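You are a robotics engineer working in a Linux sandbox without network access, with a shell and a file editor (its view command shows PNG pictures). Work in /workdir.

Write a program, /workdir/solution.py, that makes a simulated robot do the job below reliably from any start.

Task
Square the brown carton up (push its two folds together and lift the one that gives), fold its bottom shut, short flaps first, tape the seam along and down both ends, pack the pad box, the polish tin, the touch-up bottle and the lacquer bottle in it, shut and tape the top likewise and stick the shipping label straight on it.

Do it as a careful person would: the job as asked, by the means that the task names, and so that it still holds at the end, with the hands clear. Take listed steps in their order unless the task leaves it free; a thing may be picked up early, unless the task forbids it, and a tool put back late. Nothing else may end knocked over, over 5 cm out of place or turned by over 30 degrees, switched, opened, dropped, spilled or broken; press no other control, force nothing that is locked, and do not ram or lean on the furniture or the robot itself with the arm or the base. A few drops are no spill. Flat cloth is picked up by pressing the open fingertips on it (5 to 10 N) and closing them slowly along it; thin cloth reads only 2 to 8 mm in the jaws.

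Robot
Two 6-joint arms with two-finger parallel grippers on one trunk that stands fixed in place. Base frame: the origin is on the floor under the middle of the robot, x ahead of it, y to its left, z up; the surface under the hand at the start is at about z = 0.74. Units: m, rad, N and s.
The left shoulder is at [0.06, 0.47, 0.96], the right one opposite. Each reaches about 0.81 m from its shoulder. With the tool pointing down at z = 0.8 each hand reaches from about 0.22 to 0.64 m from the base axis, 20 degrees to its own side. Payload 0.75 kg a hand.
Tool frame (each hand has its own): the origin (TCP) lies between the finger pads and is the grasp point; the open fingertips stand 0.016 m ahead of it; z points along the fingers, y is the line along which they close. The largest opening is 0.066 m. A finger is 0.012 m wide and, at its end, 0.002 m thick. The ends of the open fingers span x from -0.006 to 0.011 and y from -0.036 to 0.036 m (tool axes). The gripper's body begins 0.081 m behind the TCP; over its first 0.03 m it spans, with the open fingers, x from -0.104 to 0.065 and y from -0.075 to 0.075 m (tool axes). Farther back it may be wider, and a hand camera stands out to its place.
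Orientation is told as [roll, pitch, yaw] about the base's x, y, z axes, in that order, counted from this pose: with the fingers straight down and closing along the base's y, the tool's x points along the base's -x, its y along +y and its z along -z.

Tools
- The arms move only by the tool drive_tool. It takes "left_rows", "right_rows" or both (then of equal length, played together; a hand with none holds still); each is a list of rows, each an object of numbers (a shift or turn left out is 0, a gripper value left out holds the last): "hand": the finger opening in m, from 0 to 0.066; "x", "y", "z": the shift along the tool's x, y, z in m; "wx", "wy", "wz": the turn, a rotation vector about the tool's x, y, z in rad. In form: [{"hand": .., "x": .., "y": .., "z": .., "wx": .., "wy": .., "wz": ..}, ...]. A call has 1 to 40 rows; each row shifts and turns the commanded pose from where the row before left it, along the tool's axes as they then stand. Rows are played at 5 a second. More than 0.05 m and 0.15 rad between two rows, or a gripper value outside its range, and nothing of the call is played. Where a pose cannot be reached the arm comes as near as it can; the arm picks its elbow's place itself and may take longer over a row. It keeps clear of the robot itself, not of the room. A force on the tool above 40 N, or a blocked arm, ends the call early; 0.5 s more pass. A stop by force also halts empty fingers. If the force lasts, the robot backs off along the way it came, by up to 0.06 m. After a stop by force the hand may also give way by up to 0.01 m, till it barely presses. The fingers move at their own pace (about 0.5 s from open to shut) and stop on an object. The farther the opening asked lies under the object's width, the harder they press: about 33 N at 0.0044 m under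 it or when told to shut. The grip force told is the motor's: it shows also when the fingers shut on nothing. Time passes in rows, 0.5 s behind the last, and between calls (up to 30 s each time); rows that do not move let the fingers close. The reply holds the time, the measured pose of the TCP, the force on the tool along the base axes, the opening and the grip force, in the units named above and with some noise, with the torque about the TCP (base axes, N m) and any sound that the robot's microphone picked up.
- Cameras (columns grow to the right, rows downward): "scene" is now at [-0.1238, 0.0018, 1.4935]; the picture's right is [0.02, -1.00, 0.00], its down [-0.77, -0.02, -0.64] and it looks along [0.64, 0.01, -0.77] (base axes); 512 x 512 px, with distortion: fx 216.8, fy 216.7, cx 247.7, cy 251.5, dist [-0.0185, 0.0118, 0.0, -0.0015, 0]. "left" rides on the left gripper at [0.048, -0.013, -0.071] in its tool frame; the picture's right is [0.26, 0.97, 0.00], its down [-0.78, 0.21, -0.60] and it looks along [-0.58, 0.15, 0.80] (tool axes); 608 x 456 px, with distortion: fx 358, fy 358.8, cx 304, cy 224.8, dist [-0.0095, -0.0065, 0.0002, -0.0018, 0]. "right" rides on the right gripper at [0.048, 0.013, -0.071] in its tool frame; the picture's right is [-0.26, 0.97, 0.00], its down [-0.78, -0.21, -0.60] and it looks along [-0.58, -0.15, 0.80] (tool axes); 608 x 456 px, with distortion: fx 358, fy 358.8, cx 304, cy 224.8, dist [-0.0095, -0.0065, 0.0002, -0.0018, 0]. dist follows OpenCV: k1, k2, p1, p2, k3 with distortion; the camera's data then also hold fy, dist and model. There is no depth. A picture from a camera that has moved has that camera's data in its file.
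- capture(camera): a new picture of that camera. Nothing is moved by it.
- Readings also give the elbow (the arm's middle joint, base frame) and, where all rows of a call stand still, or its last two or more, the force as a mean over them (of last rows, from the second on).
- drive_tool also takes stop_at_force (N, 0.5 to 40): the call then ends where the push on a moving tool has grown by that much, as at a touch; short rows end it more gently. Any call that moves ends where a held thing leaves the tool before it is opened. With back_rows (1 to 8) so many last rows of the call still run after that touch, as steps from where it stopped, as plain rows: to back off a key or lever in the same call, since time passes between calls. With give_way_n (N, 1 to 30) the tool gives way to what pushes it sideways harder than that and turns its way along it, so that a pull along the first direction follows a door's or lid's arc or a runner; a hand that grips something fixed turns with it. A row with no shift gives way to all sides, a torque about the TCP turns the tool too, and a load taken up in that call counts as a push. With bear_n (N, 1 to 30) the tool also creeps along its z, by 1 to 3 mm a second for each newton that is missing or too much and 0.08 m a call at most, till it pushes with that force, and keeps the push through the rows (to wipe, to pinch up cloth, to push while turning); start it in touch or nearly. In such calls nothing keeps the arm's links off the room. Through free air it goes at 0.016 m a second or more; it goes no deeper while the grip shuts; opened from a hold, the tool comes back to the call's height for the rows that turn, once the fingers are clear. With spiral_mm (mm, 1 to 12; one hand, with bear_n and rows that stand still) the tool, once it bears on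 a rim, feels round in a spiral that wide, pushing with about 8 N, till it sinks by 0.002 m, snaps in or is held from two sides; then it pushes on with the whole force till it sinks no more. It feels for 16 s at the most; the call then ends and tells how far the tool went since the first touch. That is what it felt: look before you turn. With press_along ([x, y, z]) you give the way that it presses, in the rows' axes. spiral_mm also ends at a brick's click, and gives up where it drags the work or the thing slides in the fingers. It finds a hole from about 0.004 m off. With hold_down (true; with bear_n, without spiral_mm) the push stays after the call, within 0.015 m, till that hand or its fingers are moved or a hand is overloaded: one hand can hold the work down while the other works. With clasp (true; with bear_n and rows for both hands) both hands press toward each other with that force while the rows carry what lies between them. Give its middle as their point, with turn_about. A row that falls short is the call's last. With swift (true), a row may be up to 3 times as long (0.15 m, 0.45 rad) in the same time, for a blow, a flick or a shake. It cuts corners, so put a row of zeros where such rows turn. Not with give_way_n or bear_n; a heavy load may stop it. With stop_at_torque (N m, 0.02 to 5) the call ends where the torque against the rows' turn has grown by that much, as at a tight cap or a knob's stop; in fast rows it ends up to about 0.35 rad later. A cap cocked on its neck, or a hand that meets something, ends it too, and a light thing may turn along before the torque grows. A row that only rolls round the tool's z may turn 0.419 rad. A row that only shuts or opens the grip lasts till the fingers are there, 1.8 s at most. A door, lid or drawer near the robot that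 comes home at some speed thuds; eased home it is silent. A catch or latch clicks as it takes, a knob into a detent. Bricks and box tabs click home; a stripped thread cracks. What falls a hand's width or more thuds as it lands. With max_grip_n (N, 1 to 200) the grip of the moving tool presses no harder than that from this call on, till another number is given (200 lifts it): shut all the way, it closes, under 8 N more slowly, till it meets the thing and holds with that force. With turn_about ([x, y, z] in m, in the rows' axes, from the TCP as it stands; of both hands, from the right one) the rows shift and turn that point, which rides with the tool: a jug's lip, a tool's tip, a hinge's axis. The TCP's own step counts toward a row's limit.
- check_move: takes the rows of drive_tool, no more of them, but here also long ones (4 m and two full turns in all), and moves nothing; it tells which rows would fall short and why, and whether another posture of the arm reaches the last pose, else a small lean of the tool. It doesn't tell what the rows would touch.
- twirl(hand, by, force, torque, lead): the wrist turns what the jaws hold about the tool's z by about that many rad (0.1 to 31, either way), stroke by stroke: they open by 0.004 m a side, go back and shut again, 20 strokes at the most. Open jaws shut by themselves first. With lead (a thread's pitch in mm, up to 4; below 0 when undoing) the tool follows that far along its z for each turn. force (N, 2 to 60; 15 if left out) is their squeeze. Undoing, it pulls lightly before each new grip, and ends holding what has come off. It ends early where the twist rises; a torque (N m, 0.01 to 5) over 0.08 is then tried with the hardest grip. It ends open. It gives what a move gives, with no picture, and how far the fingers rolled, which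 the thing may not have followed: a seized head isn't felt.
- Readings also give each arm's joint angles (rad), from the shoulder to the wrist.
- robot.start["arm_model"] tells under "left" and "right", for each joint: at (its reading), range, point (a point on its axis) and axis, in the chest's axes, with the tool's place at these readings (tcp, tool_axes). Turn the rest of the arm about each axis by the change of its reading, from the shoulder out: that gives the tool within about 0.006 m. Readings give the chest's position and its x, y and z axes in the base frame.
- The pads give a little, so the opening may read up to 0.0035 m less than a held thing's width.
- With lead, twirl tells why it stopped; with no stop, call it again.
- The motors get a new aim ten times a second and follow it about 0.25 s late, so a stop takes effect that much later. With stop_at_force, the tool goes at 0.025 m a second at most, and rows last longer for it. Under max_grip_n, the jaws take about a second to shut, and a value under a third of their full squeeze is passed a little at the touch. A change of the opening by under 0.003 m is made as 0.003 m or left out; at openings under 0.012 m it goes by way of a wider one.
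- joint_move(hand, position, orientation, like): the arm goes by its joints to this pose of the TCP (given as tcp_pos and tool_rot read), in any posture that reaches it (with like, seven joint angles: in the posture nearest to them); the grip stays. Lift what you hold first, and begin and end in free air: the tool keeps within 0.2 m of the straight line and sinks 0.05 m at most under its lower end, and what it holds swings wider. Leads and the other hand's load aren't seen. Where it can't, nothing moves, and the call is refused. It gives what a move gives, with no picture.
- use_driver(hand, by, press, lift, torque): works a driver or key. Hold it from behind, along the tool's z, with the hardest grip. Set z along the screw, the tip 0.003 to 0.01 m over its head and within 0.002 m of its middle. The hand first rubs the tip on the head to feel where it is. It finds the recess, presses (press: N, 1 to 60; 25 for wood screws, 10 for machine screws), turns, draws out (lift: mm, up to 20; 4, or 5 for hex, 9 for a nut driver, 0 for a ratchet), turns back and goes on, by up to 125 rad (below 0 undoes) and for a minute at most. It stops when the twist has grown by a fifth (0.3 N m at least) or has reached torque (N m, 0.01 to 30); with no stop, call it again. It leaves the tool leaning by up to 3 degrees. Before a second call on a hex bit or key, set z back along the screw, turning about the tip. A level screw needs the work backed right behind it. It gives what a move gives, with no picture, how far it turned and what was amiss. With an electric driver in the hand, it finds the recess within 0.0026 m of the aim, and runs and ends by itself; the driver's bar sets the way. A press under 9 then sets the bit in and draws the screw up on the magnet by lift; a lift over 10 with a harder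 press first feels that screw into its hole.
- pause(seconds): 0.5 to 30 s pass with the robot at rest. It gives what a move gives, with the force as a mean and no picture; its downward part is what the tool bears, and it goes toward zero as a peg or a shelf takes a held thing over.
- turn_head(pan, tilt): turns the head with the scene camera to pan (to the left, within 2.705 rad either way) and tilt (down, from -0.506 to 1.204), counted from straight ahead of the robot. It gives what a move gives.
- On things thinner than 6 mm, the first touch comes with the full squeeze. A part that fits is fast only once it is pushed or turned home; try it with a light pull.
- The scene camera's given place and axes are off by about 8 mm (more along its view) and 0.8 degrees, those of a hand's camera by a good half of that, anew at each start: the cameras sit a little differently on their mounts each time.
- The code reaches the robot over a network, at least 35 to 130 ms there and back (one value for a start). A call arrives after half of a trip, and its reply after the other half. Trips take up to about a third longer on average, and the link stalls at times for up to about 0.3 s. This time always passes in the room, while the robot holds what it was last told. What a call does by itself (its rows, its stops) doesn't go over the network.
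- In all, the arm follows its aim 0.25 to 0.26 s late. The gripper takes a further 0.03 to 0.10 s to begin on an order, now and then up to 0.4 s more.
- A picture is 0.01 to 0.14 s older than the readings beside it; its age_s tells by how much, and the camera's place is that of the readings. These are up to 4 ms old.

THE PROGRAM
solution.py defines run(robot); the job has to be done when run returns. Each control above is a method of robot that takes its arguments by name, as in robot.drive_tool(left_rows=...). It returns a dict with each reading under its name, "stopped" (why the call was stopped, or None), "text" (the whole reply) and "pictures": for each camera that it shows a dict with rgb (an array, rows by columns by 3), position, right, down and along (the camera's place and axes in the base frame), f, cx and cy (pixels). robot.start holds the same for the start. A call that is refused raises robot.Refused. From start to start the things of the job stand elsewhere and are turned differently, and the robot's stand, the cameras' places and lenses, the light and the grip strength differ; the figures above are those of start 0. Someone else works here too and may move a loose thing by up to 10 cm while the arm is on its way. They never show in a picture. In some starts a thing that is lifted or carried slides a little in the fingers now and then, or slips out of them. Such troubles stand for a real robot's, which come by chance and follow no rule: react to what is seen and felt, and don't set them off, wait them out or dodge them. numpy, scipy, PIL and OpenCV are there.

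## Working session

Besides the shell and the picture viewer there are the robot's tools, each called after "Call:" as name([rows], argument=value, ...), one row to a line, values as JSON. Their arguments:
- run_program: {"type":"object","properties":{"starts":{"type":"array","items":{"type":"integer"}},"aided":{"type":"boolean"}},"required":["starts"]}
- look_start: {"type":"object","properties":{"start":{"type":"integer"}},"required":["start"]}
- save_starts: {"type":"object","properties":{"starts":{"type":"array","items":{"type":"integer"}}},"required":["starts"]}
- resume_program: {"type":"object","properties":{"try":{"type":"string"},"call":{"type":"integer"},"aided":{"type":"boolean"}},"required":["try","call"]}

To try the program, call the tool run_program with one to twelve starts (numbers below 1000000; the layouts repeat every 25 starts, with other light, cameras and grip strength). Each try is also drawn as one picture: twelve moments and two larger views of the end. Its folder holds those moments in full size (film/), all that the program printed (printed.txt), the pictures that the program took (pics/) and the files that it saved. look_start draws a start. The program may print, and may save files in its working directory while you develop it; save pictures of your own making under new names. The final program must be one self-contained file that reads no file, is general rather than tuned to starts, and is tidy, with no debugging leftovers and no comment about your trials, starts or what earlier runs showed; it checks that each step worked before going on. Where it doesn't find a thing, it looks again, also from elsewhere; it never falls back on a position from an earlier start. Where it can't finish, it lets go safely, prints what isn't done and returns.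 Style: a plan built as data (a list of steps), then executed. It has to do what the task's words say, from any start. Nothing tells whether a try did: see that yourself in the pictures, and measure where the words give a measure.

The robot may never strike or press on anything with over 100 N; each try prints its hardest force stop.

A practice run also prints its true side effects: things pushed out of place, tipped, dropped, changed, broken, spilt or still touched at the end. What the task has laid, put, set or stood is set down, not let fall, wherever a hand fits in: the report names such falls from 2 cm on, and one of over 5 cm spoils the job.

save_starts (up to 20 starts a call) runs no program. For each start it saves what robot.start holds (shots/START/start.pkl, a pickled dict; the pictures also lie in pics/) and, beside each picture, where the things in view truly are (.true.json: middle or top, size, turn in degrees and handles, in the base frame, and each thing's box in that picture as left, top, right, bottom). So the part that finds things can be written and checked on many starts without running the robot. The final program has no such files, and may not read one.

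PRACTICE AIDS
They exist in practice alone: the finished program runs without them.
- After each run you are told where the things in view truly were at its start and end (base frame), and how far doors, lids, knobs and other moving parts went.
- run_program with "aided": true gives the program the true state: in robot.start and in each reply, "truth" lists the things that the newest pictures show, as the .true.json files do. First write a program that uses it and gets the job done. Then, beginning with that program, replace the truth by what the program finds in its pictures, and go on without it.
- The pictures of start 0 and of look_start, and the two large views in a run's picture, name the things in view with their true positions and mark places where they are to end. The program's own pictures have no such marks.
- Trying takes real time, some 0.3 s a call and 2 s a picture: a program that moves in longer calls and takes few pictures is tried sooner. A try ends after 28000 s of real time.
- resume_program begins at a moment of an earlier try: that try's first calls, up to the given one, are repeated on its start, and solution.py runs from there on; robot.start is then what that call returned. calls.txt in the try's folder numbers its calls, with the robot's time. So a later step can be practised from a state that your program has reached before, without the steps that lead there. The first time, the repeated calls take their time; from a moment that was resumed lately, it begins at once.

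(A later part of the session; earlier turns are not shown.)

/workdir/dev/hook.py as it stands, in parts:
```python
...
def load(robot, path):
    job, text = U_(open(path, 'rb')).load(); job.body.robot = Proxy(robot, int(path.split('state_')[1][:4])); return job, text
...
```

Call:
run_program(starts=[0,3,10,18,22], aided=true)

```text
start 0: the program ran to its end; ended at 420 s after 222 calls; force stops 0; side effects: none; picture: runs/075_start0/film.png
truly, at the start (base frame, m): brown carton middle [0.296, 0.103, 0.742], turned -79.0 degrees; pad box middle [0.515, -0.037, 0.754], turned 75.0 degrees; brown carton inside top [0.252, 0.095, 0.813], turned -79.0 degrees; polish tin middle [0.538, -0.177, 0.753], turned 131.0 degrees; touch-up bottle middle [0.37, -0.224, 0.777], turned 67.0 degrees; lacquer bottle middle [0.519, 0.082, 0.777], turned 141.0 degrees; shipping label middle [0.554, 0.186, 0.815], turned -81.0 degrees; brown carton back wall middle [0.322, -0.035, 0.751], turned to 178.0 degrees (shut 90.0, open 0.0); brown carton back bottom flap middle [0.237, -0.051, 0.751], turned to 0.0 degrees (shut 90.0, open 0.0); brown carton back top flap middle [0.406, -0.018, 0.751], turned to 0.0 degrees (shut 90.0, open 0.0); brown carton left wall middle [0.29, 0.133, 0.748], turned to 2.0 degrees (shut 90.0, open 0.0); brown carton left bottom flap middle [0.209, 0.117, 0.748], turned to 0.0 degrees (shut 90.0, open 0.0); brown carton front top flap middle [0.38, 0.119, 0.742], turned to 0.0 degrees (shut 90.0, open 0.0); brown carton left top flap middle [0.371, 0.148, 0.748], turned to 0.0 degrees (shut 90.0, open 0.0); label feeder middle [0.592, 0.192, 0.777], turned -81.0 degrees
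truly, at the end (base frame, m): brown carton middle [0.32, -0.283, 0.742], turned -103.0 degrees; pad box middle [0.5, -0.612, 0.754], turned 2.0 degrees; polish tin middle [0.407, -0.553, 0.753], turned 88.0 degrees; touch-up bottle middle [0.495, -0.493, 0.777], turned 18.0 degrees; lacquer bottle middle [0.405, -0.672, 0.777], turned 66.0 degrees; shipping label middle [0.554, 0.186, 0.815], turned -81.0 degrees; brown carton back wall middle [0.312, -0.316, 0.881], turned to 104.0 degrees (shut 90.0, open 0.0); brown carton back bottom flap middle [0.228, -0.296, 0.881], turned to 0.1 degrees (shut 90.0, open 0.0); brown carton left bottom flap middle [0.259, -0.181, 0.812], turned to -1.0 degrees (shut 90.0, open 0.0); brown carton right bottom flap middle [0.212, -0.379, 0.811], turned to 0.0 degrees (shut 90.0, open 0.0); brown carton right wall middle [0.293, -0.398, 0.811], turned to 76.0 degrees (shut 90.0, open 0.0); brown carton left wall middle [0.339, -0.2, 0.812], turned to 76.0 degrees (shut 90.0, open 0.0); brown carton back top flap middle [0.396, -0.336, 0.881], turned to 0.2 degrees (shut 90.0, open 0.0); brown carton right top flap middle [0.373, -0.417, 0.811], turned to -0.0 degrees (shut 90.0, open 0.0); brown carton left top flap middle [0.42, -0.219, 0.812], turned to 0.4 degrees (shut 90.0, open 0.0); brown carton front bottom flap middle [0.236, -0.263, 0.743], turned to 1.3 degrees (shut 90.0, open 0.0)
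truly, parts that move: brown carton back wall turns from 90 (shut) to 0 (open) degrees: 178 at the start, 45 to 178 on the way, 104 at the end; brown carton back bottom flap turns from 90 (shut) to 0 (open) degrees: 0 at the start, 0 to 0.1 on the way, 0.1 at the end; brown carton back top flap turns from 90 (shut) to 0 (open) degrees: 0 at the start, 0 to 0.2 on the way, 0.2 at the end; brown carton left wall turns from 90 (shut) to 0 (open) degrees: 2 at the start, 2 to 135 on the way, 76 at the end; brown carton left bottom flap turns from 90 (shut) to 0 (open) degrees: 0 at the start, -2.5 to 0 on the way, -1 at the end; brown carton front top flap turns from 90 (shut) to 0 (open) degrees: 0 at the start, 0 to 0.3 on the way, 0.3 at the end; brown carton left top flap turns from 90 (shut) to 0 (open) degrees: 0 at the start, 0 to 0.4 on the way, 0.4 at the end; brown carton front bottom flap turns from 90 (shut) to 0 (open) degrees: 0 at the start, 0 to 1.4 on the way, 1.3 at the end
Trying to square the carton up: the carton springs back too far.
Trying to square the carton up: the left hand cannot reach.
Not done: square the carton up

start 3: the program ran to its end; ended at 701 s after 347 calls; force stops 0; side effects: none; picture: runs/075_start3/film.png
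truly, at the start (base frame, m): brown carton middle [0.418, 0.171, 0.742], turned -76.0 degrees; pad box middle [0.621, 0.196, 0.754], turned -136.0 degrees; brown carton inside top [0.374, 0.161, 0.813], turned -76.0 degrees; polish tin middle [0.641, -0.115, 0.753], turned -149.0 degrees; touch-up bottle middle [0.629, 0.121, 0.777], turned 172.0 degrees; lacquer bottle middle [0.724, 0.237, 0.777], turned 172.0 degrees; shipping label middle [0.603, 0.339, 0.815], turned -78.0 degrees; brown carton back bottom flap middle [0.367, 0.015, 0.751], turned to 0.0 degrees (shut 90.0, open 0.0); brown carton back wall middle [0.451, 0.035, 0.751], turned to 178.0 degrees (shut 90.0, open 0.0); brown carton front bottom flap middle [0.334, 0.151, 0.742], turned to 0.0 degrees (shut 90.0, open 0.0); brown carton back top flap middle [0.535, 0.056, 0.751], turned to 0.0 degrees (shut 90.0, open 0.0); brown carton left bottom flap middle [0.331, 0.181, 0.748], turned to 0.0 degrees (shut 90.0, open 0.0); brown carton left wall middle [0.411, 0.201, 0.748], turned to 2.0 degrees (shut 90.0, open 0.0); red tape gun middle [0.432, 0.528, 0.769], turned -3.0 degrees; brown carton left top flap middle [0.491, 0.22, 0.748], turned to 0.0 degrees (shut 90.0, open 0.0); brown carton front top flap middle [0.502, 0.192, 0.742], turned to 0.0 degrees (shut 90.0, open 0.0)
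truly, at the end (base frame, m): brown carton middle [0.334, -0.068, 0.861], turned -30.0 degrees; pad box middle [0.498, -0.609, 0.754], turned 2.0 degrees; brown carton inside top [0.37, -0.006, 0.906], turned -30.0 degrees; polish tin middle [0.495, -0.491, 0.753], turned -137.0 degrees; touch-up bottle middle [0.409, -0.547, 0.777], turned 84.0 degrees; lacquer bottle middle [0.407, -0.669, 0.777], turned 68.0 degrees; shipping label middle [0.603, 0.339, 0.815], turned -78.0 degrees; brown carton left bottom flap middle [0.298, 0.034, 0.944], turned to 1.5 degrees (shut 90.0, open 0.0); brown carton front bottom flap middle [0.317, -0.096, 0.927], turned to -64.9 degrees (shut 90.0, open 0.0); brown carton back bottom flap middle [0.449, 0.055, 0.936], turned to -46.9 degrees (shut 90.0, open 0.0); brown carton right bottom flap middle [0.473, -0.07, 0.944], turned to -1.5 degrees (shut 90.0, open 0.0); brown carton left wall middle [0.297, 0.034, 0.861], turned to 74.6 degrees (shut 90.0, open 0.0); brown carton back wall middle [0.436, 0.033, 0.861], turned to 105.4 degrees (shut 90.0, open 0.0); brown carton right wall middle [0.472, -0.069, 0.861], turned to 74.6 degrees (shut 90.0, open 0.0); brown carton left top flap middle [0.297, 0.034, 0.779], turned to 0.4 degrees (shut 90.0, open 0.0); brown carton front top flap middle [0.334, -0.068, 0.775], turned to 0.9 degrees (shut 90.0, open 0.0)
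truly, parts that move: brown carton back bottom flap turns from 90 (shut) to 0 (open) degrees: 0 at the start, -84.9 to 0 on the way, -46.9 at the end; brown carton back wall turns from 90 (shut) to 0 (open) degrees: 178 at the start, 45 to 178 on the way, 105.4 at the end; brown carton front bottom flap turns from 90 (shut) to 0 (open) degrees: 0 at the start, -109.3 to 0.4 on the way, -64.9 at the end; brown carton back top flap turns from 90 (shut) to 0 (open) degrees: 0 at the start, -0.2 to 1.4 on the way, -0.1 at the end; brown carton left bottom flap turns from 90 (shut) to 0 (open) degrees: 0 at the start, -7 to 1.5 on the way, 1.5 at the end; brown carton left wall turns from 90 (shut) to 0 (open) degrees: 2 at the start, 2 to 135 on the way, 74.6 at the end; brown carton left top flap turns from 90 (shut) to 0 (open) degrees: 0 at the start, 0 to 0.4 on the way, 0.4 at the end; brown carton front top flap turns from 90 (shut) to 0 (open) degrees: 0 at the start, -1.2 to 2.6 on the way, 0.9 at the end
Trying to fold the bottom's short flaps: the short flaps do not stay down.
Trying to fold the bottom's short flaps: the short flaps do not stay down.
Not done: fold the bottom's short flaps

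start 10: the program ran to its end; ended at 636 s after 345 calls; force stops 0; side effects: none; picture: runs/075_start10/film.png
truly, at the start (base frame, m): pad box middle [0.396, -0.124, 0.754], turned 180.0 degrees; brown carton inside top [0.318, 0.145, 0.813], turned -90.0 degrees; polish tin middle [0.572, 0.136, 0.753], turned -1.0 degrees; touch-up bottle middle [0.575, -0.301, 0.777], turned 51.0 degrees; lacquer bottle middle [0.537, -0.132, 0.777], turned -23.0 degrees; shipping label middle [0.576, 0.24, 0.815], turned -90.0 degrees; brown carton back wall middle [0.363, 0.005, 0.751], turned to 178.0 degrees (shut 90.0, open 0.0); brown carton back bottom flap middle [0.277, 0.005, 0.751], turned to 0.0 degrees (shut 90.0, open 0.0); brown carton back top flap middle [0.449, 0.005, 0.751], turned to 0.0 degrees (shut 90.0, open 0.0); brown carton front bottom flap middle [0.277, 0.145, 0.742], turned to 0.0 degrees (shut 90.0, open 0.0); brown carton left wall middle [0.363, 0.175, 0.748], turned to 2.0 degrees (shut 90.0, open 0.0); brown carton front top flap middle [0.449, 0.145, 0.742], turned to 0.0 degrees (shut 90.0, open 0.0); brown carton left bottom flap middle [0.281, 0.175, 0.748], turned to 0.0 degrees (shut 90.0, open 0.0); brown carton left top flap middle [0.445, 0.175, 0.748], turned to 0.0 degrees (shut 90.0, open 0.0)
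truly, at the end (base frame, m): brown carton middle [0.283, -0.043, 0.861], turned -87.0 degrees; pad box middle [0.493, -0.496, 0.754], turned 18.0 degrees; brown carton inside top [0.354, -0.039, 0.906], turned -87.0 degrees; polish tin middle [0.4, -0.676, 0.753], turned 177.0 degrees; touch-up bottle middle [0.399, -0.556, 0.777], turned 23.0 degrees; lacquer bottle middle [0.49, -0.617, 0.777], turned -67.0 degrees; shipping label middle [0.576, 0.24, 0.815], turned -90.0 degrees; brown carton right bottom flap middle [0.36, -0.146, 0.944], turned to -0.0 degrees (shut 90.0, open 0.0); brown carton left bottom flap middle [0.349, 0.057, 0.944], turned to 0.0 degrees (shut 90.0, open 0.0); brown carton front bottom flap middle [0.283, -0.043, 0.948], turned to 0.1 degrees (shut 90.0, open 0.0); brown carton right wall middle [0.36, -0.146, 0.861], turned to 85.3 degrees (shut 90.0, open 0.0); brown carton left wall middle [0.35, 0.057, 0.861], turned to 85.3 degrees (shut 90.0, open 0.0); brown carton back bottom flap middle [0.426, -0.047, 0.948], turned to 0.0 degrees (shut 90.0, open 0.0); brown carton back wall middle [0.426, -0.047, 0.861], turned to 94.7 degrees (shut 90.0, open 0.0); brown carton right top flap middle [0.36, -0.146, 0.779], turned to -0.0 degrees (shut 90.0, open 0.0); brown carton left top flap middle [0.349, 0.057, 0.779], turned to 0.4 degrees (shut 90.0, open 0.0)
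truly, parts that move: brown carton back wall turns from 90 (shut) to 0 (open) degrees: 178 at the start, 45 to 178 on the way, 94.7 at the end; brown carton back bottom flap turns from 90 (shut) to 0 (open) degrees: 0 at the start, 0 to 0 on the way, 0 at the end; brown carton back top flap turns from 90 (shut) to 0 (open) degrees: 0 at the start, 0 to 0.1 on the way, 0.1 at the end; brown carton front bottom flap turns from 90 (shut) to 0 (open) degrees: 0 at the start, 0 to 0.1 on the way, 0.1 at the end; brown carton left wall turns from 90 (shut) to 0 (open) degrees: 2 at the start, 2 to 135 on the way, 85.3 at the end; brown carton front top flap turns from 90 (shut) to 0 (open) degrees: 0 at the start, 0 to 0 on the way, 0 at the end; brown carton left bottom flap turns from 90 (shut) to 0 (open) degrees: 0 at the start, 0 to 0 on the way, 0 at the end; brown carton left top flap turns from 90 (shut) to 0 (open) degrees: 0 at the start, 0 to 0.4 on the way, 0.4 at the end
Trying to find the carton and calibrate on it: the pictures of the flat carton do not agree.
Trying to set the goods aside: the polish tin is not where it was.
Trying to spread the bottom's long flaps: the right hand cannot reach.
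Trying to spread the bottom's long flaps: the right hand cannot reach.
Not done: spread the bottom's long flaps

start 18: the program ran to its end; ended at 845 s after 406 calls; force stops 0; side effects: none; picture: runs/075_start18/film.png
truly, at the start (base frame, m): pad box middle [0.356, -0.309, 0.754], turned -85.0 degrees; brown carton inside top [0.258, 0.024, 0.813], turned -77.0 degrees; polish tin middle [0.537, -0.149, 0.753], turned 80.0 degrees; touch-up bottle middle [0.459, -0.228, 0.777], turned 57.0 degrees; lacquer bottle middle [0.53, -0.315, 0.777], turned 167.0 degrees; shipping label middle [0.514, 0.107, 0.815], turned -50.0 degrees; brown carton left top flap middle [0.375, 0.083, 0.748], turned to 0.0 degrees (shut 90.0, open 0.0); brown carton left wall middle [0.295, 0.064, 0.748], turned to 2.0 degrees (shut 90.0, open 0.0); brown carton front top flap middle [0.386, 0.054, 0.742], turned to 0.0 degrees (shut 90.0, open 0.0); brown carton left bottom flap middle [0.214, 0.045, 0.748], turned to 0.0 degrees (shut 90.0, open 0.0); brown carton back top flap middle [0.417, -0.082, 0.751], turned to 0.0 degrees (shut 90.0, open 0.0); brown carton back wall middle [0.333, -0.102, 0.751], turned to 178.0 degrees (shut 90.0, open 0.0); label feeder middle [0.543, 0.131, 0.777], turned -50.0 degrees; brown carton right top flap middle [0.421, -0.112, 0.744], turned to -0.0 degrees (shut 90.0, open 0.0); brown carton back bottom flap middle [0.249, -0.121, 0.751], turned to 0.0 degrees (shut 90.0, open 0.0); red tape gun middle [0.456, 0.33, 0.769], turned 7.0 degrees
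truly, at the end (base frame, m): pad box middle [0.491, -0.488, 0.754], turned 178.0 degrees; polish tin middle [0.412, -0.671, 0.753], turned 20.0 degrees; touch-up bottle middle [0.399, -0.549, 0.777], turned 14.0 degrees; lacquer bottle middle [0.488, -0.608, 0.777], turned 135.0 degrees; shipping label middle [0.515, 0.107, 0.815], turned -50.0 degrees; red tape gun middle [0.499, 0.32, 0.769], turned 7.0 degrees; brown carton back bottom flap middle [0.284, 0.21, 0.85], turned to 89.8 degrees (shut 90.0, open 0.0); brown carton back wall middle [0.283, 0.159, 0.885], turned to 88.7 degrees (shut 90.0, open 0.0); label feeder middle [0.544, 0.132, 0.777], turned -50.0 degrees; brown carton back top flap middle [0.281, 0.072, 0.885], turned to 1.0 degrees (shut 90.0, open 0.0); brown carton right wall middle [0.179, 0.161, 0.814], turned to 91.3 degrees (shut 90.0, open 0.0); brown carton front top flap middle [0.277, 0.073, 0.742], turned to 1.0 degrees (shut 90.0, open 0.0); brown carton right top flap middle [0.178, 0.079, 0.814], turned to 1.4 degrees (shut 90.0, open 0.0)
truly, parts that move: brown carton left top flap turns from 90 (shut) to 0 (open) degrees: 0 at the start, 0 to 12.6 on the way, 1.3 at the end; brown carton left wall turns from 90 (shut) to 0 (open) degrees: 2 at the start, 2 to 135 on the way, 89.5 at the end; brown carton front top flap turns from 90 (shut) to 0 (open) degrees: 0 at the start, -1.5 to 1.1 on the way, 1 at the end; brown carton left bottom flap turns from 90 (shut) to 0 (open) degrees: 0 at the start, 0 to 148.4 on the way, 89.7 at the end; brown carton back top flap turns from 90 (shut) to 0 (open) degrees: 0 at the start, -7.6 to 3.7 on the way, 1 at the end; brown carton back wall turns from 90 (shut) to 0 (open) degrees: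 178 at the start, 45 to 178 on the way, 88.7 at the end; brown carton right top flap turns from 90 (shut) to 0 (open) degrees: -0 at the start, -0 to 1.4 on the way, 1.4 at the end; brown carton back bottom flap turns from 90 (shut) to 0 (open) degrees: 0 at the start, -78.8 to 90.4 on the way, 89.8 at the end
Trying to tape the bottom: the tape does not take on the lid.
Trying to tape the bottom: the tape does not run along the seam.
Not done: tape the bottom

start 22: the program ran to its end; ended at 454 s after 239 calls; force stops 0; side effects: none; picture: runs/075_start22/film.png
truly, at the start (base frame, m): brown carton middle [0.363, 0.045, 0.742], turned -90.0 degrees; pad box middle [0.514, -0.321, 0.754], turned 171.0 degrees; brown carton inside top [0.318, 0.045, 0.813], turned -90.0 degrees; polish tin middle [0.651, -0.152, 0.753], turned -68.0 degrees; touch-up bottle middle [0.423, -0.222, 0.777], turned -90.0 degrees; lacquer bottle middle [0.536, -0.017, 0.777], turned 153.0 degrees; shipping label middle [0.576, 0.14, 0.815], turned -90.0 degrees; brown carton left wall middle [0.363, 0.075, 0.748], turned to 2.0 degrees (shut 90.0, open 0.0); brown carton left bottom flap middle [0.281, 0.075, 0.748], turned to 0.0 degrees (shut 90.0, open 0.0); brown carton front bottom flap middle [0.277, 0.045, 0.742], turned to 0.0 degrees (shut 90.0, open 0.0); brown carton left top flap middle [0.445, 0.075, 0.748], turned to 0.0 degrees (shut 90.0, open 0.0); brown carton back bottom flap middle [0.277, -0.095, 0.751], turned to 0.0 degrees (shut 90.0, open 0.0); brown carton back wall middle [0.363, -0.095, 0.751], turned to 178.0 degrees (shut 90.0, open 0.0); brown carton front top flap middle [0.449, 0.045, 0.742], turned to 0.0 degrees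 (shut 90.0, open 0.0); brown carton back top flap middle [0.449, -0.095, 0.751], turned to 0.0 degrees (shut 90.0, open 0.0); red tape gun middle [0.407, 0.284, 0.769], turned 2.0 degrees
truly, at the end (base frame, m): brown carton middle [0.359, -0.003, 0.742], turned -98.0 degrees; pad box middle [0.403, -0.551, 0.754], turned 167.0 degrees; brown carton inside top [0.315, 0.003, 0.813], turned -98.0 degrees; polish tin middle [0.403, -0.672, 0.753], turned -38.0 degrees; touch-up bottle middle [0.495, -0.491, 0.777], turned -122.0 degrees; lacquer bottle middle [0.493, -0.61, 0.777], turned 89.0 degrees; shipping label middle [0.576, 0.14, 0.815], turned -90.0 degrees; brown carton back wall middle [0.342, -0.124, 0.814], turned to 150.9 degrees (shut 90.0, open 0.0); brown carton back bottom flap middle [0.256, -0.112, 0.814], turned to 0.0 degrees (shut 90.0, open 0.0); brown carton left bottom flap middle [0.283, 0.048, 0.779], turned to 0.1 degrees (shut 90.0, open 0.0); brown carton right wall middle [0.336, -0.164, 0.776], turned to 29.1 degrees (shut 90.0, open 0.0); brown carton right bottom flap middle [0.255, -0.152, 0.776], turned to -0.1 degrees (shut 90.0, open 0.0); brown carton left wall middle [0.365, 0.036, 0.779], turned to 29.1 degrees (shut 90.0, open 0.0); brown carton back top flap middle [0.427, -0.136, 0.814], turned to 0.0 degrees (shut 90.0, open 0.0); brown carton right top flap middle [0.418, -0.175, 0.776], turned to -0.1 degrees (shut 90.0, open 0.0); brown carton front bottom flap middle [0.273, 0.009, 0.742], turned to 1.1 degrees (shut 90.0, open 0.0)
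truly, parts that move: brown carton left wall turns from 90 (shut) to 0 (open) degrees: 2 at the start, 2 to 82.8 on the way, 29.1 at the end; brown carton left bottom flap turns from 90 (shut) to 0 (open) degrees: 0 at the start, 0 to 0.1 on the way, 0.1 at the end; brown carton front bottom flap turns from 90 (shut) to 0 (open) degrees: 0 at the start, 0 to 1.1 on the way, 1.1 at the end; brown carton left top flap turns from 90 (shut) to 0 (open) degrees: 0 at the start, 0 to 0.4 on the way, 0.4 at the end; brown carton back bottom flap turns from 90 (shut) to 0 (open) degrees: 0 at the start, 0 to 0 on the way, 0 at the end; brown carton back wall turns from 90 (shut) to 0 (open) degrees: 178 at the start, 97.2 to 178 on the way, 150.9 at the end; brown carton front top flap turns from 90 (shut) to 0 (open) degrees: 0 at the start, 0 to 0.2 on the way, 0.2 at the end; brown carton back top flap turns from 90 (shut) to 0 (open) degrees: 0 at the start, 0 to 0 on the way, 0 at the end
Trying to square the carton up: stopped in row 17 (right hand): the arm was blocked (hand on something outside); the commanded pose is now the measured one.
Trying to square the carton up: the carton springs back too far.
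Not done: square the carton up
```

```bash
cd /workdir
for s in 0 22; do echo "== $s"; sed -n '/## square/,$p' runs/075_start$s/log.txt | grep -v " fit " | cut -c1-175 | sed 's/op (.*//' | head -17; done
```

```text
== 0
## square the carton up #178 c57 t=330
   LOOK #182 c60 (364 -45 740) y-0.0 [1] | true lw=2 c(366 -49 742) y-91 t0
   #187 c63 feel_table 2,0.015,0.012,0 lw=2 c(366 -49 742) y-91 t0 | miss (1 0 1) (-1 0 -2) 
   #191 c63 feel_table -0.004 lw=2 c(366 -49 742) y-91 t0 | miss (0 0 3) (0 -1 4) 
   #192 c63 feel_table 0.008 lw=2 c(366 -49 742) y-91 t0 | miss (-1 1 0) (0 -2 0) 
   #195 c63 open_carton 2,0,0,1 lw=2 c(367 -48 742) y-91 t0 | miss (-3 -6 1) (1 4 1) 
   #196 c63 open_carton 10,0,0,1 lw=9 c(366 -49 742) y-92 t0 | miss (-3 -6 1) (-1 3 0) 
   #197 c63 open_carton 30,0,0,1 lw=16 c(368 -47 751) y-91 t5 | miss (-2 -4 1) (4 -4 0) 
   #198 c63 open_carton 82,0,0,1 lw=82 mid(366 -58 816) c(367 -46 745) y-92 t2 | miss (-2 -2 2) (4 1 6) 
   #199 c63 open_carton 82,0.12,0.08,0 lw=80 mid(367 -57 813) c(367 -46 742) y-92 t0 | miss (-1 -1 0) (4 2 7) 
   #200 c63 open_carton 135,0,0,1 lw=135 mid(366 -8 793) c(364 -57 742) y-91 t0 | miss (-1 0 0) (4 -1 7) 
   #201 c63 open_carton wait lw=135 mid(366 -6 793) c(365 -56 742) y-91 t0 | miss (-2 0 2) (5 0 7) 
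   #202 c63 open_carton 80,0.03,0.06,0 lw=106 mid(363 -160 840) c(363 -209 787) y-90 t27 | miss (-2 0 3) (3 2 2) 
   MOVED #202-203 c [0.363, -0.209, 0.787] -90.0 -> [0.31, -0.203, 0.812] -82.0 tilt 39 travel<go<watch
   MOVED #206-207 c [0.309, -0.203, 0.812] -82.0 -> [0.304, -0.271, 0.758] -91.0 tilt 9 travel<go<watch
   MOVED #207-208 c [0.304, -0.271, 0.758] -91.0 -> [0.315, -0.269, 0.747] -95.0 tilt 3 watch<look_at_carton<look_at_carton
   MOVED #208-209 c [0.315, -0.269, 0.747] -95.0 -> [0.318, -0.281, 0.743] -102.0 tilt 1 watch<look_at_carton<look_at_carton
== 22
## square the carton up #169 c57 t=327
   LOOK #173 c60 (365 -82 740) y-0.9 [2] | true lw=2 c(364 -85 742) y-92 t0
   #178 c63 feel_table 2,0.015,0.012,0 lw=2 c(364 -85 742) y-92 t0 | miss (2 1 1) (1 -1 0) 
   #180 c63 feel_table -0.004 lw=2 c(364 -85 742) y-92 t0 | miss (-1 1 3) (0 -1 3) 
   #181 c63 feel_table 0.008 lw=2 c(364 -85 742) y-92 t0 | miss (0 -1 1) (0 0 0) 
   #184 c63 open_carton 2,0,0,1 lw=2 c(365 -84 742) y-92 t0 | miss (-1 -9 4) (1 4 0) 
   #185 c63 open_carton 10,0,0,1 lw=2 c(364 -84 747) y-92 t3 | miss (-1 -9 5) (0 2 -1) 
   #186 c63 open_carton 30,0,0,1 lw=2 c(365 -79 760) y-91 t11 | miss (-1 -6 5) (2 -5 -1) 
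   > #187 stopped in row 17 (right hand): the arm was blocked (hand on something outside); the commanded pose is now the measured one | sweep<open_carton
   #187 c63 open_carton 82,0,0,1 lw=19 c(383 -61 763) y-90 t13 | miss (0 0 0) (0 0 0) 
   FAIL #187 c63 stopped in row 17 (right hand): the arm was blocked (hand on something outside); the commanded pose is now the measured one @ square_carton>open_carton>sweep>
   LET GO #187 c63 t=353
   MOVED #187-188 c [0.383, -0.061, 0.763] -90.0 -> [0.383, -0.064, 0.742] -90.0 tilt 0 anchor<let_go<let_go
   LOOK #197 c66 (384 -61 740) y1.1 [5] | true lw=5 c(383 -64 742) y-90 t0
   LOOK #201 c69 (384 -61 740) y1.1 [6] | true lw=5 c(383 -64 742) y-90 t0
   #206 c72 drag_carton 0.354,-0.085,0,0.04,0 lw=4 | miss (1 0 4) (0 0 1) 
   LOOK #210 c75 (359 -81 740) y0.4 [4] | true lw=4
```

```bash
cd /workdir && cat > dev/lag.py <<'E'
import pickle,glob,sys,numpy as np
np.set_printoptions(suppress=True,linewidth=200,precision=1)
for d in sorted(glob.glob('/workdir/runs/%03d_start*'%int(sys.argv[1]))):
    L=pickle.load(open(d+'/lags.pkl','rb'))
    for side in('left','right'):
        D=[x for x in L if x['side']==side and x['who'].startswith('travel') and not x['force'].any() and x['mass']==0]
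        D=[x for i,x in enumerate(D) if i==0 or np.abs(x['aim']-D[i-1]['aim']).max()>.05]
        lead=np.array([x['aim']-x['read'] for x in D])*1e3; s=np.array([x['slack'] for x in D]); w=np.array([x['w'] for x in D]); old=np.array([x['q']-x['read'] for x in D])*1e3
        o=[]
        for j in range(6):
            A=np.c_[s[:,j],s[:,j]*np.abs(w[:,j]),-w[:,j]] if j in(1,2) else np.c_[s[:,j],-w[:,j]] if j in (3,4) else s[:,j:j+1]
            c=np.linalg.lstsq(A,lead[:,j],rcond=None)[0]; o.append('%s %.1f>%.1f'%(c,np.sqrt((old[:,j]**2).mean()),np.sqrt(((A@c-lead[:,j])**2).mean())))
        print(d[-2:],side[0],len(D),' | '.join(o))
E
python dev/lag.py 75
```

```text
t0 l 25 [0.9] 5.2>5.0 | [5.  1.4 2.9] 5.1>5.0 | [15.1 -2.2  2.6] 8.5>8.3 | [ 8.1 15.8] 18.0>17.2 | [3.6 1.1] 4.4>4.3 | [19.2] 78.2>76.4
t0 r 32 [-8.6] 59.3>58.3 | [-22.5   5.2   4. ] 28.1>26.7 | [230.6 -65.7  -1.2] 67.4>60.6 | [-5.1 24.5] 37.9>37.1 | [ 8.2 53.4] 39.3>37.6 | [8.8] 35.6>35.1
10 l 53 [2.8] 11.3>11.3 | [3.1 2.1 2.5] 11.7>10.6 | [14.8 -1.3  2.7] 22.2>21.7 | [11.9 -1.2] 19.5>18.0 | [ 5.9 14.5] 12.0>11.4 | [11.6] 38.3>37.2
10 r 73 [3.1] 4.8>4.7 | [14.6  0.1  2.9] 30.0>29.8 | [26.6 -4.1 -0. ] 46.3>44.8 | [6.8 9. ] 7.6>7.0 | [13.4 59.3] 73.8>72.2 | [5.1] 9.5>9.2
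18 l 39 [3.4] 6.9>6.8 | [5.8 2.  3.7] 26.9>26.4 | [-116.    43.9   -5. ] 127.4>121.7 | [ 4.1 11. ] 5.7>5.7 | [16.3 61.4] 91.1>89.0 | [10.1] 44.7>44.0
18 r 51 [1.8] 6.6>6.6 | [5.5 1.3 2.5] 5.8>4.5 | [7.7 0.7 3.4] 7.3>5.6 | [ 4.6 15.1] 6.5>6.2 | [4.5 4.3] 4.7>4.6 | [4.1] 9.2>9.0
22 l 23 [-9.9] 56.2>54.9 | [12.2  0.6  2.6] 9.6>8.4 | [-18.8   8.5   1.4] 15.0>14.1 | [63.6 67.2] 300.7>293.1 | [ 16.3 -41.2] 39.0>37.1 | [-38.9] 207.9>203.7
22 r 34 [3.3] 11.1>11.0 | [10.7  1.3  2.4] 27.6>26.5 | [140.1 -38.6   4.4] 35.6>31.6 | [ 7.9 18.5] 16.7>15.7 | [ 15.3 -46.2] 54.0>52.4 | [9.9] 29.8>28.9
t3 l 49 [1.5] 3.5>3.5 | [4.2 1.4 3. ] 4.7>4.6 | [18.  -3.5  2.2] 8.8>8.6 | [ 3.3 11.8] 5.5>5.5 | [ 4.3 -1.9] 6.4>6.4 | [2.2] 6.2>6.2
t3 r 42 [1.4] 4.2>4.1 | [5.5 1.5 3. ] 5.7>5.4 | [-6.4  4.2  0.8] 10.3>8.5 | [ 4.5 21.1] 9.6>8.9 | [ 4.7 12.1] 7.8>7.5 | [1.7] 12.6>12.3
```

```bash
cd /workdir && wc -l src/*.py dev/*.py
```

```text
   272 src/a_base.py
   295 src/b_drive.py
   352 src/c_see.py
   283 src/c_things.py
   140 src/d_flat.py
   175 src/e_box.py
   155 src/f_tape.py
   187 src/g_goods.py
   105 src/h_label.py
    83 src/i_plan.py
    20 dev/base0.py
   118 dev/box.py
    60 dev/cal.py
    28 dev/cal2.py
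    14 dev/col.py
    12 dev/crop.py
    33 dev/dry.py
     1 dev/exp.py
   156 dev/hook.py
    99 dev/hook_old.py
    46 dev/kin.py
    13 dev/lag.py
    27 dev/lay.py
     9 dev/lid.py
    15 dev/mont.py
    63 dev/mot0.py
   146 dev/mot1.py
    30 dev/off.py
     4 dev/sc.py
    60 dev/sim.py
    13 dev/sq.py
    35 dev/vis0.py
    56 dev/vo.py
  3105 total
```

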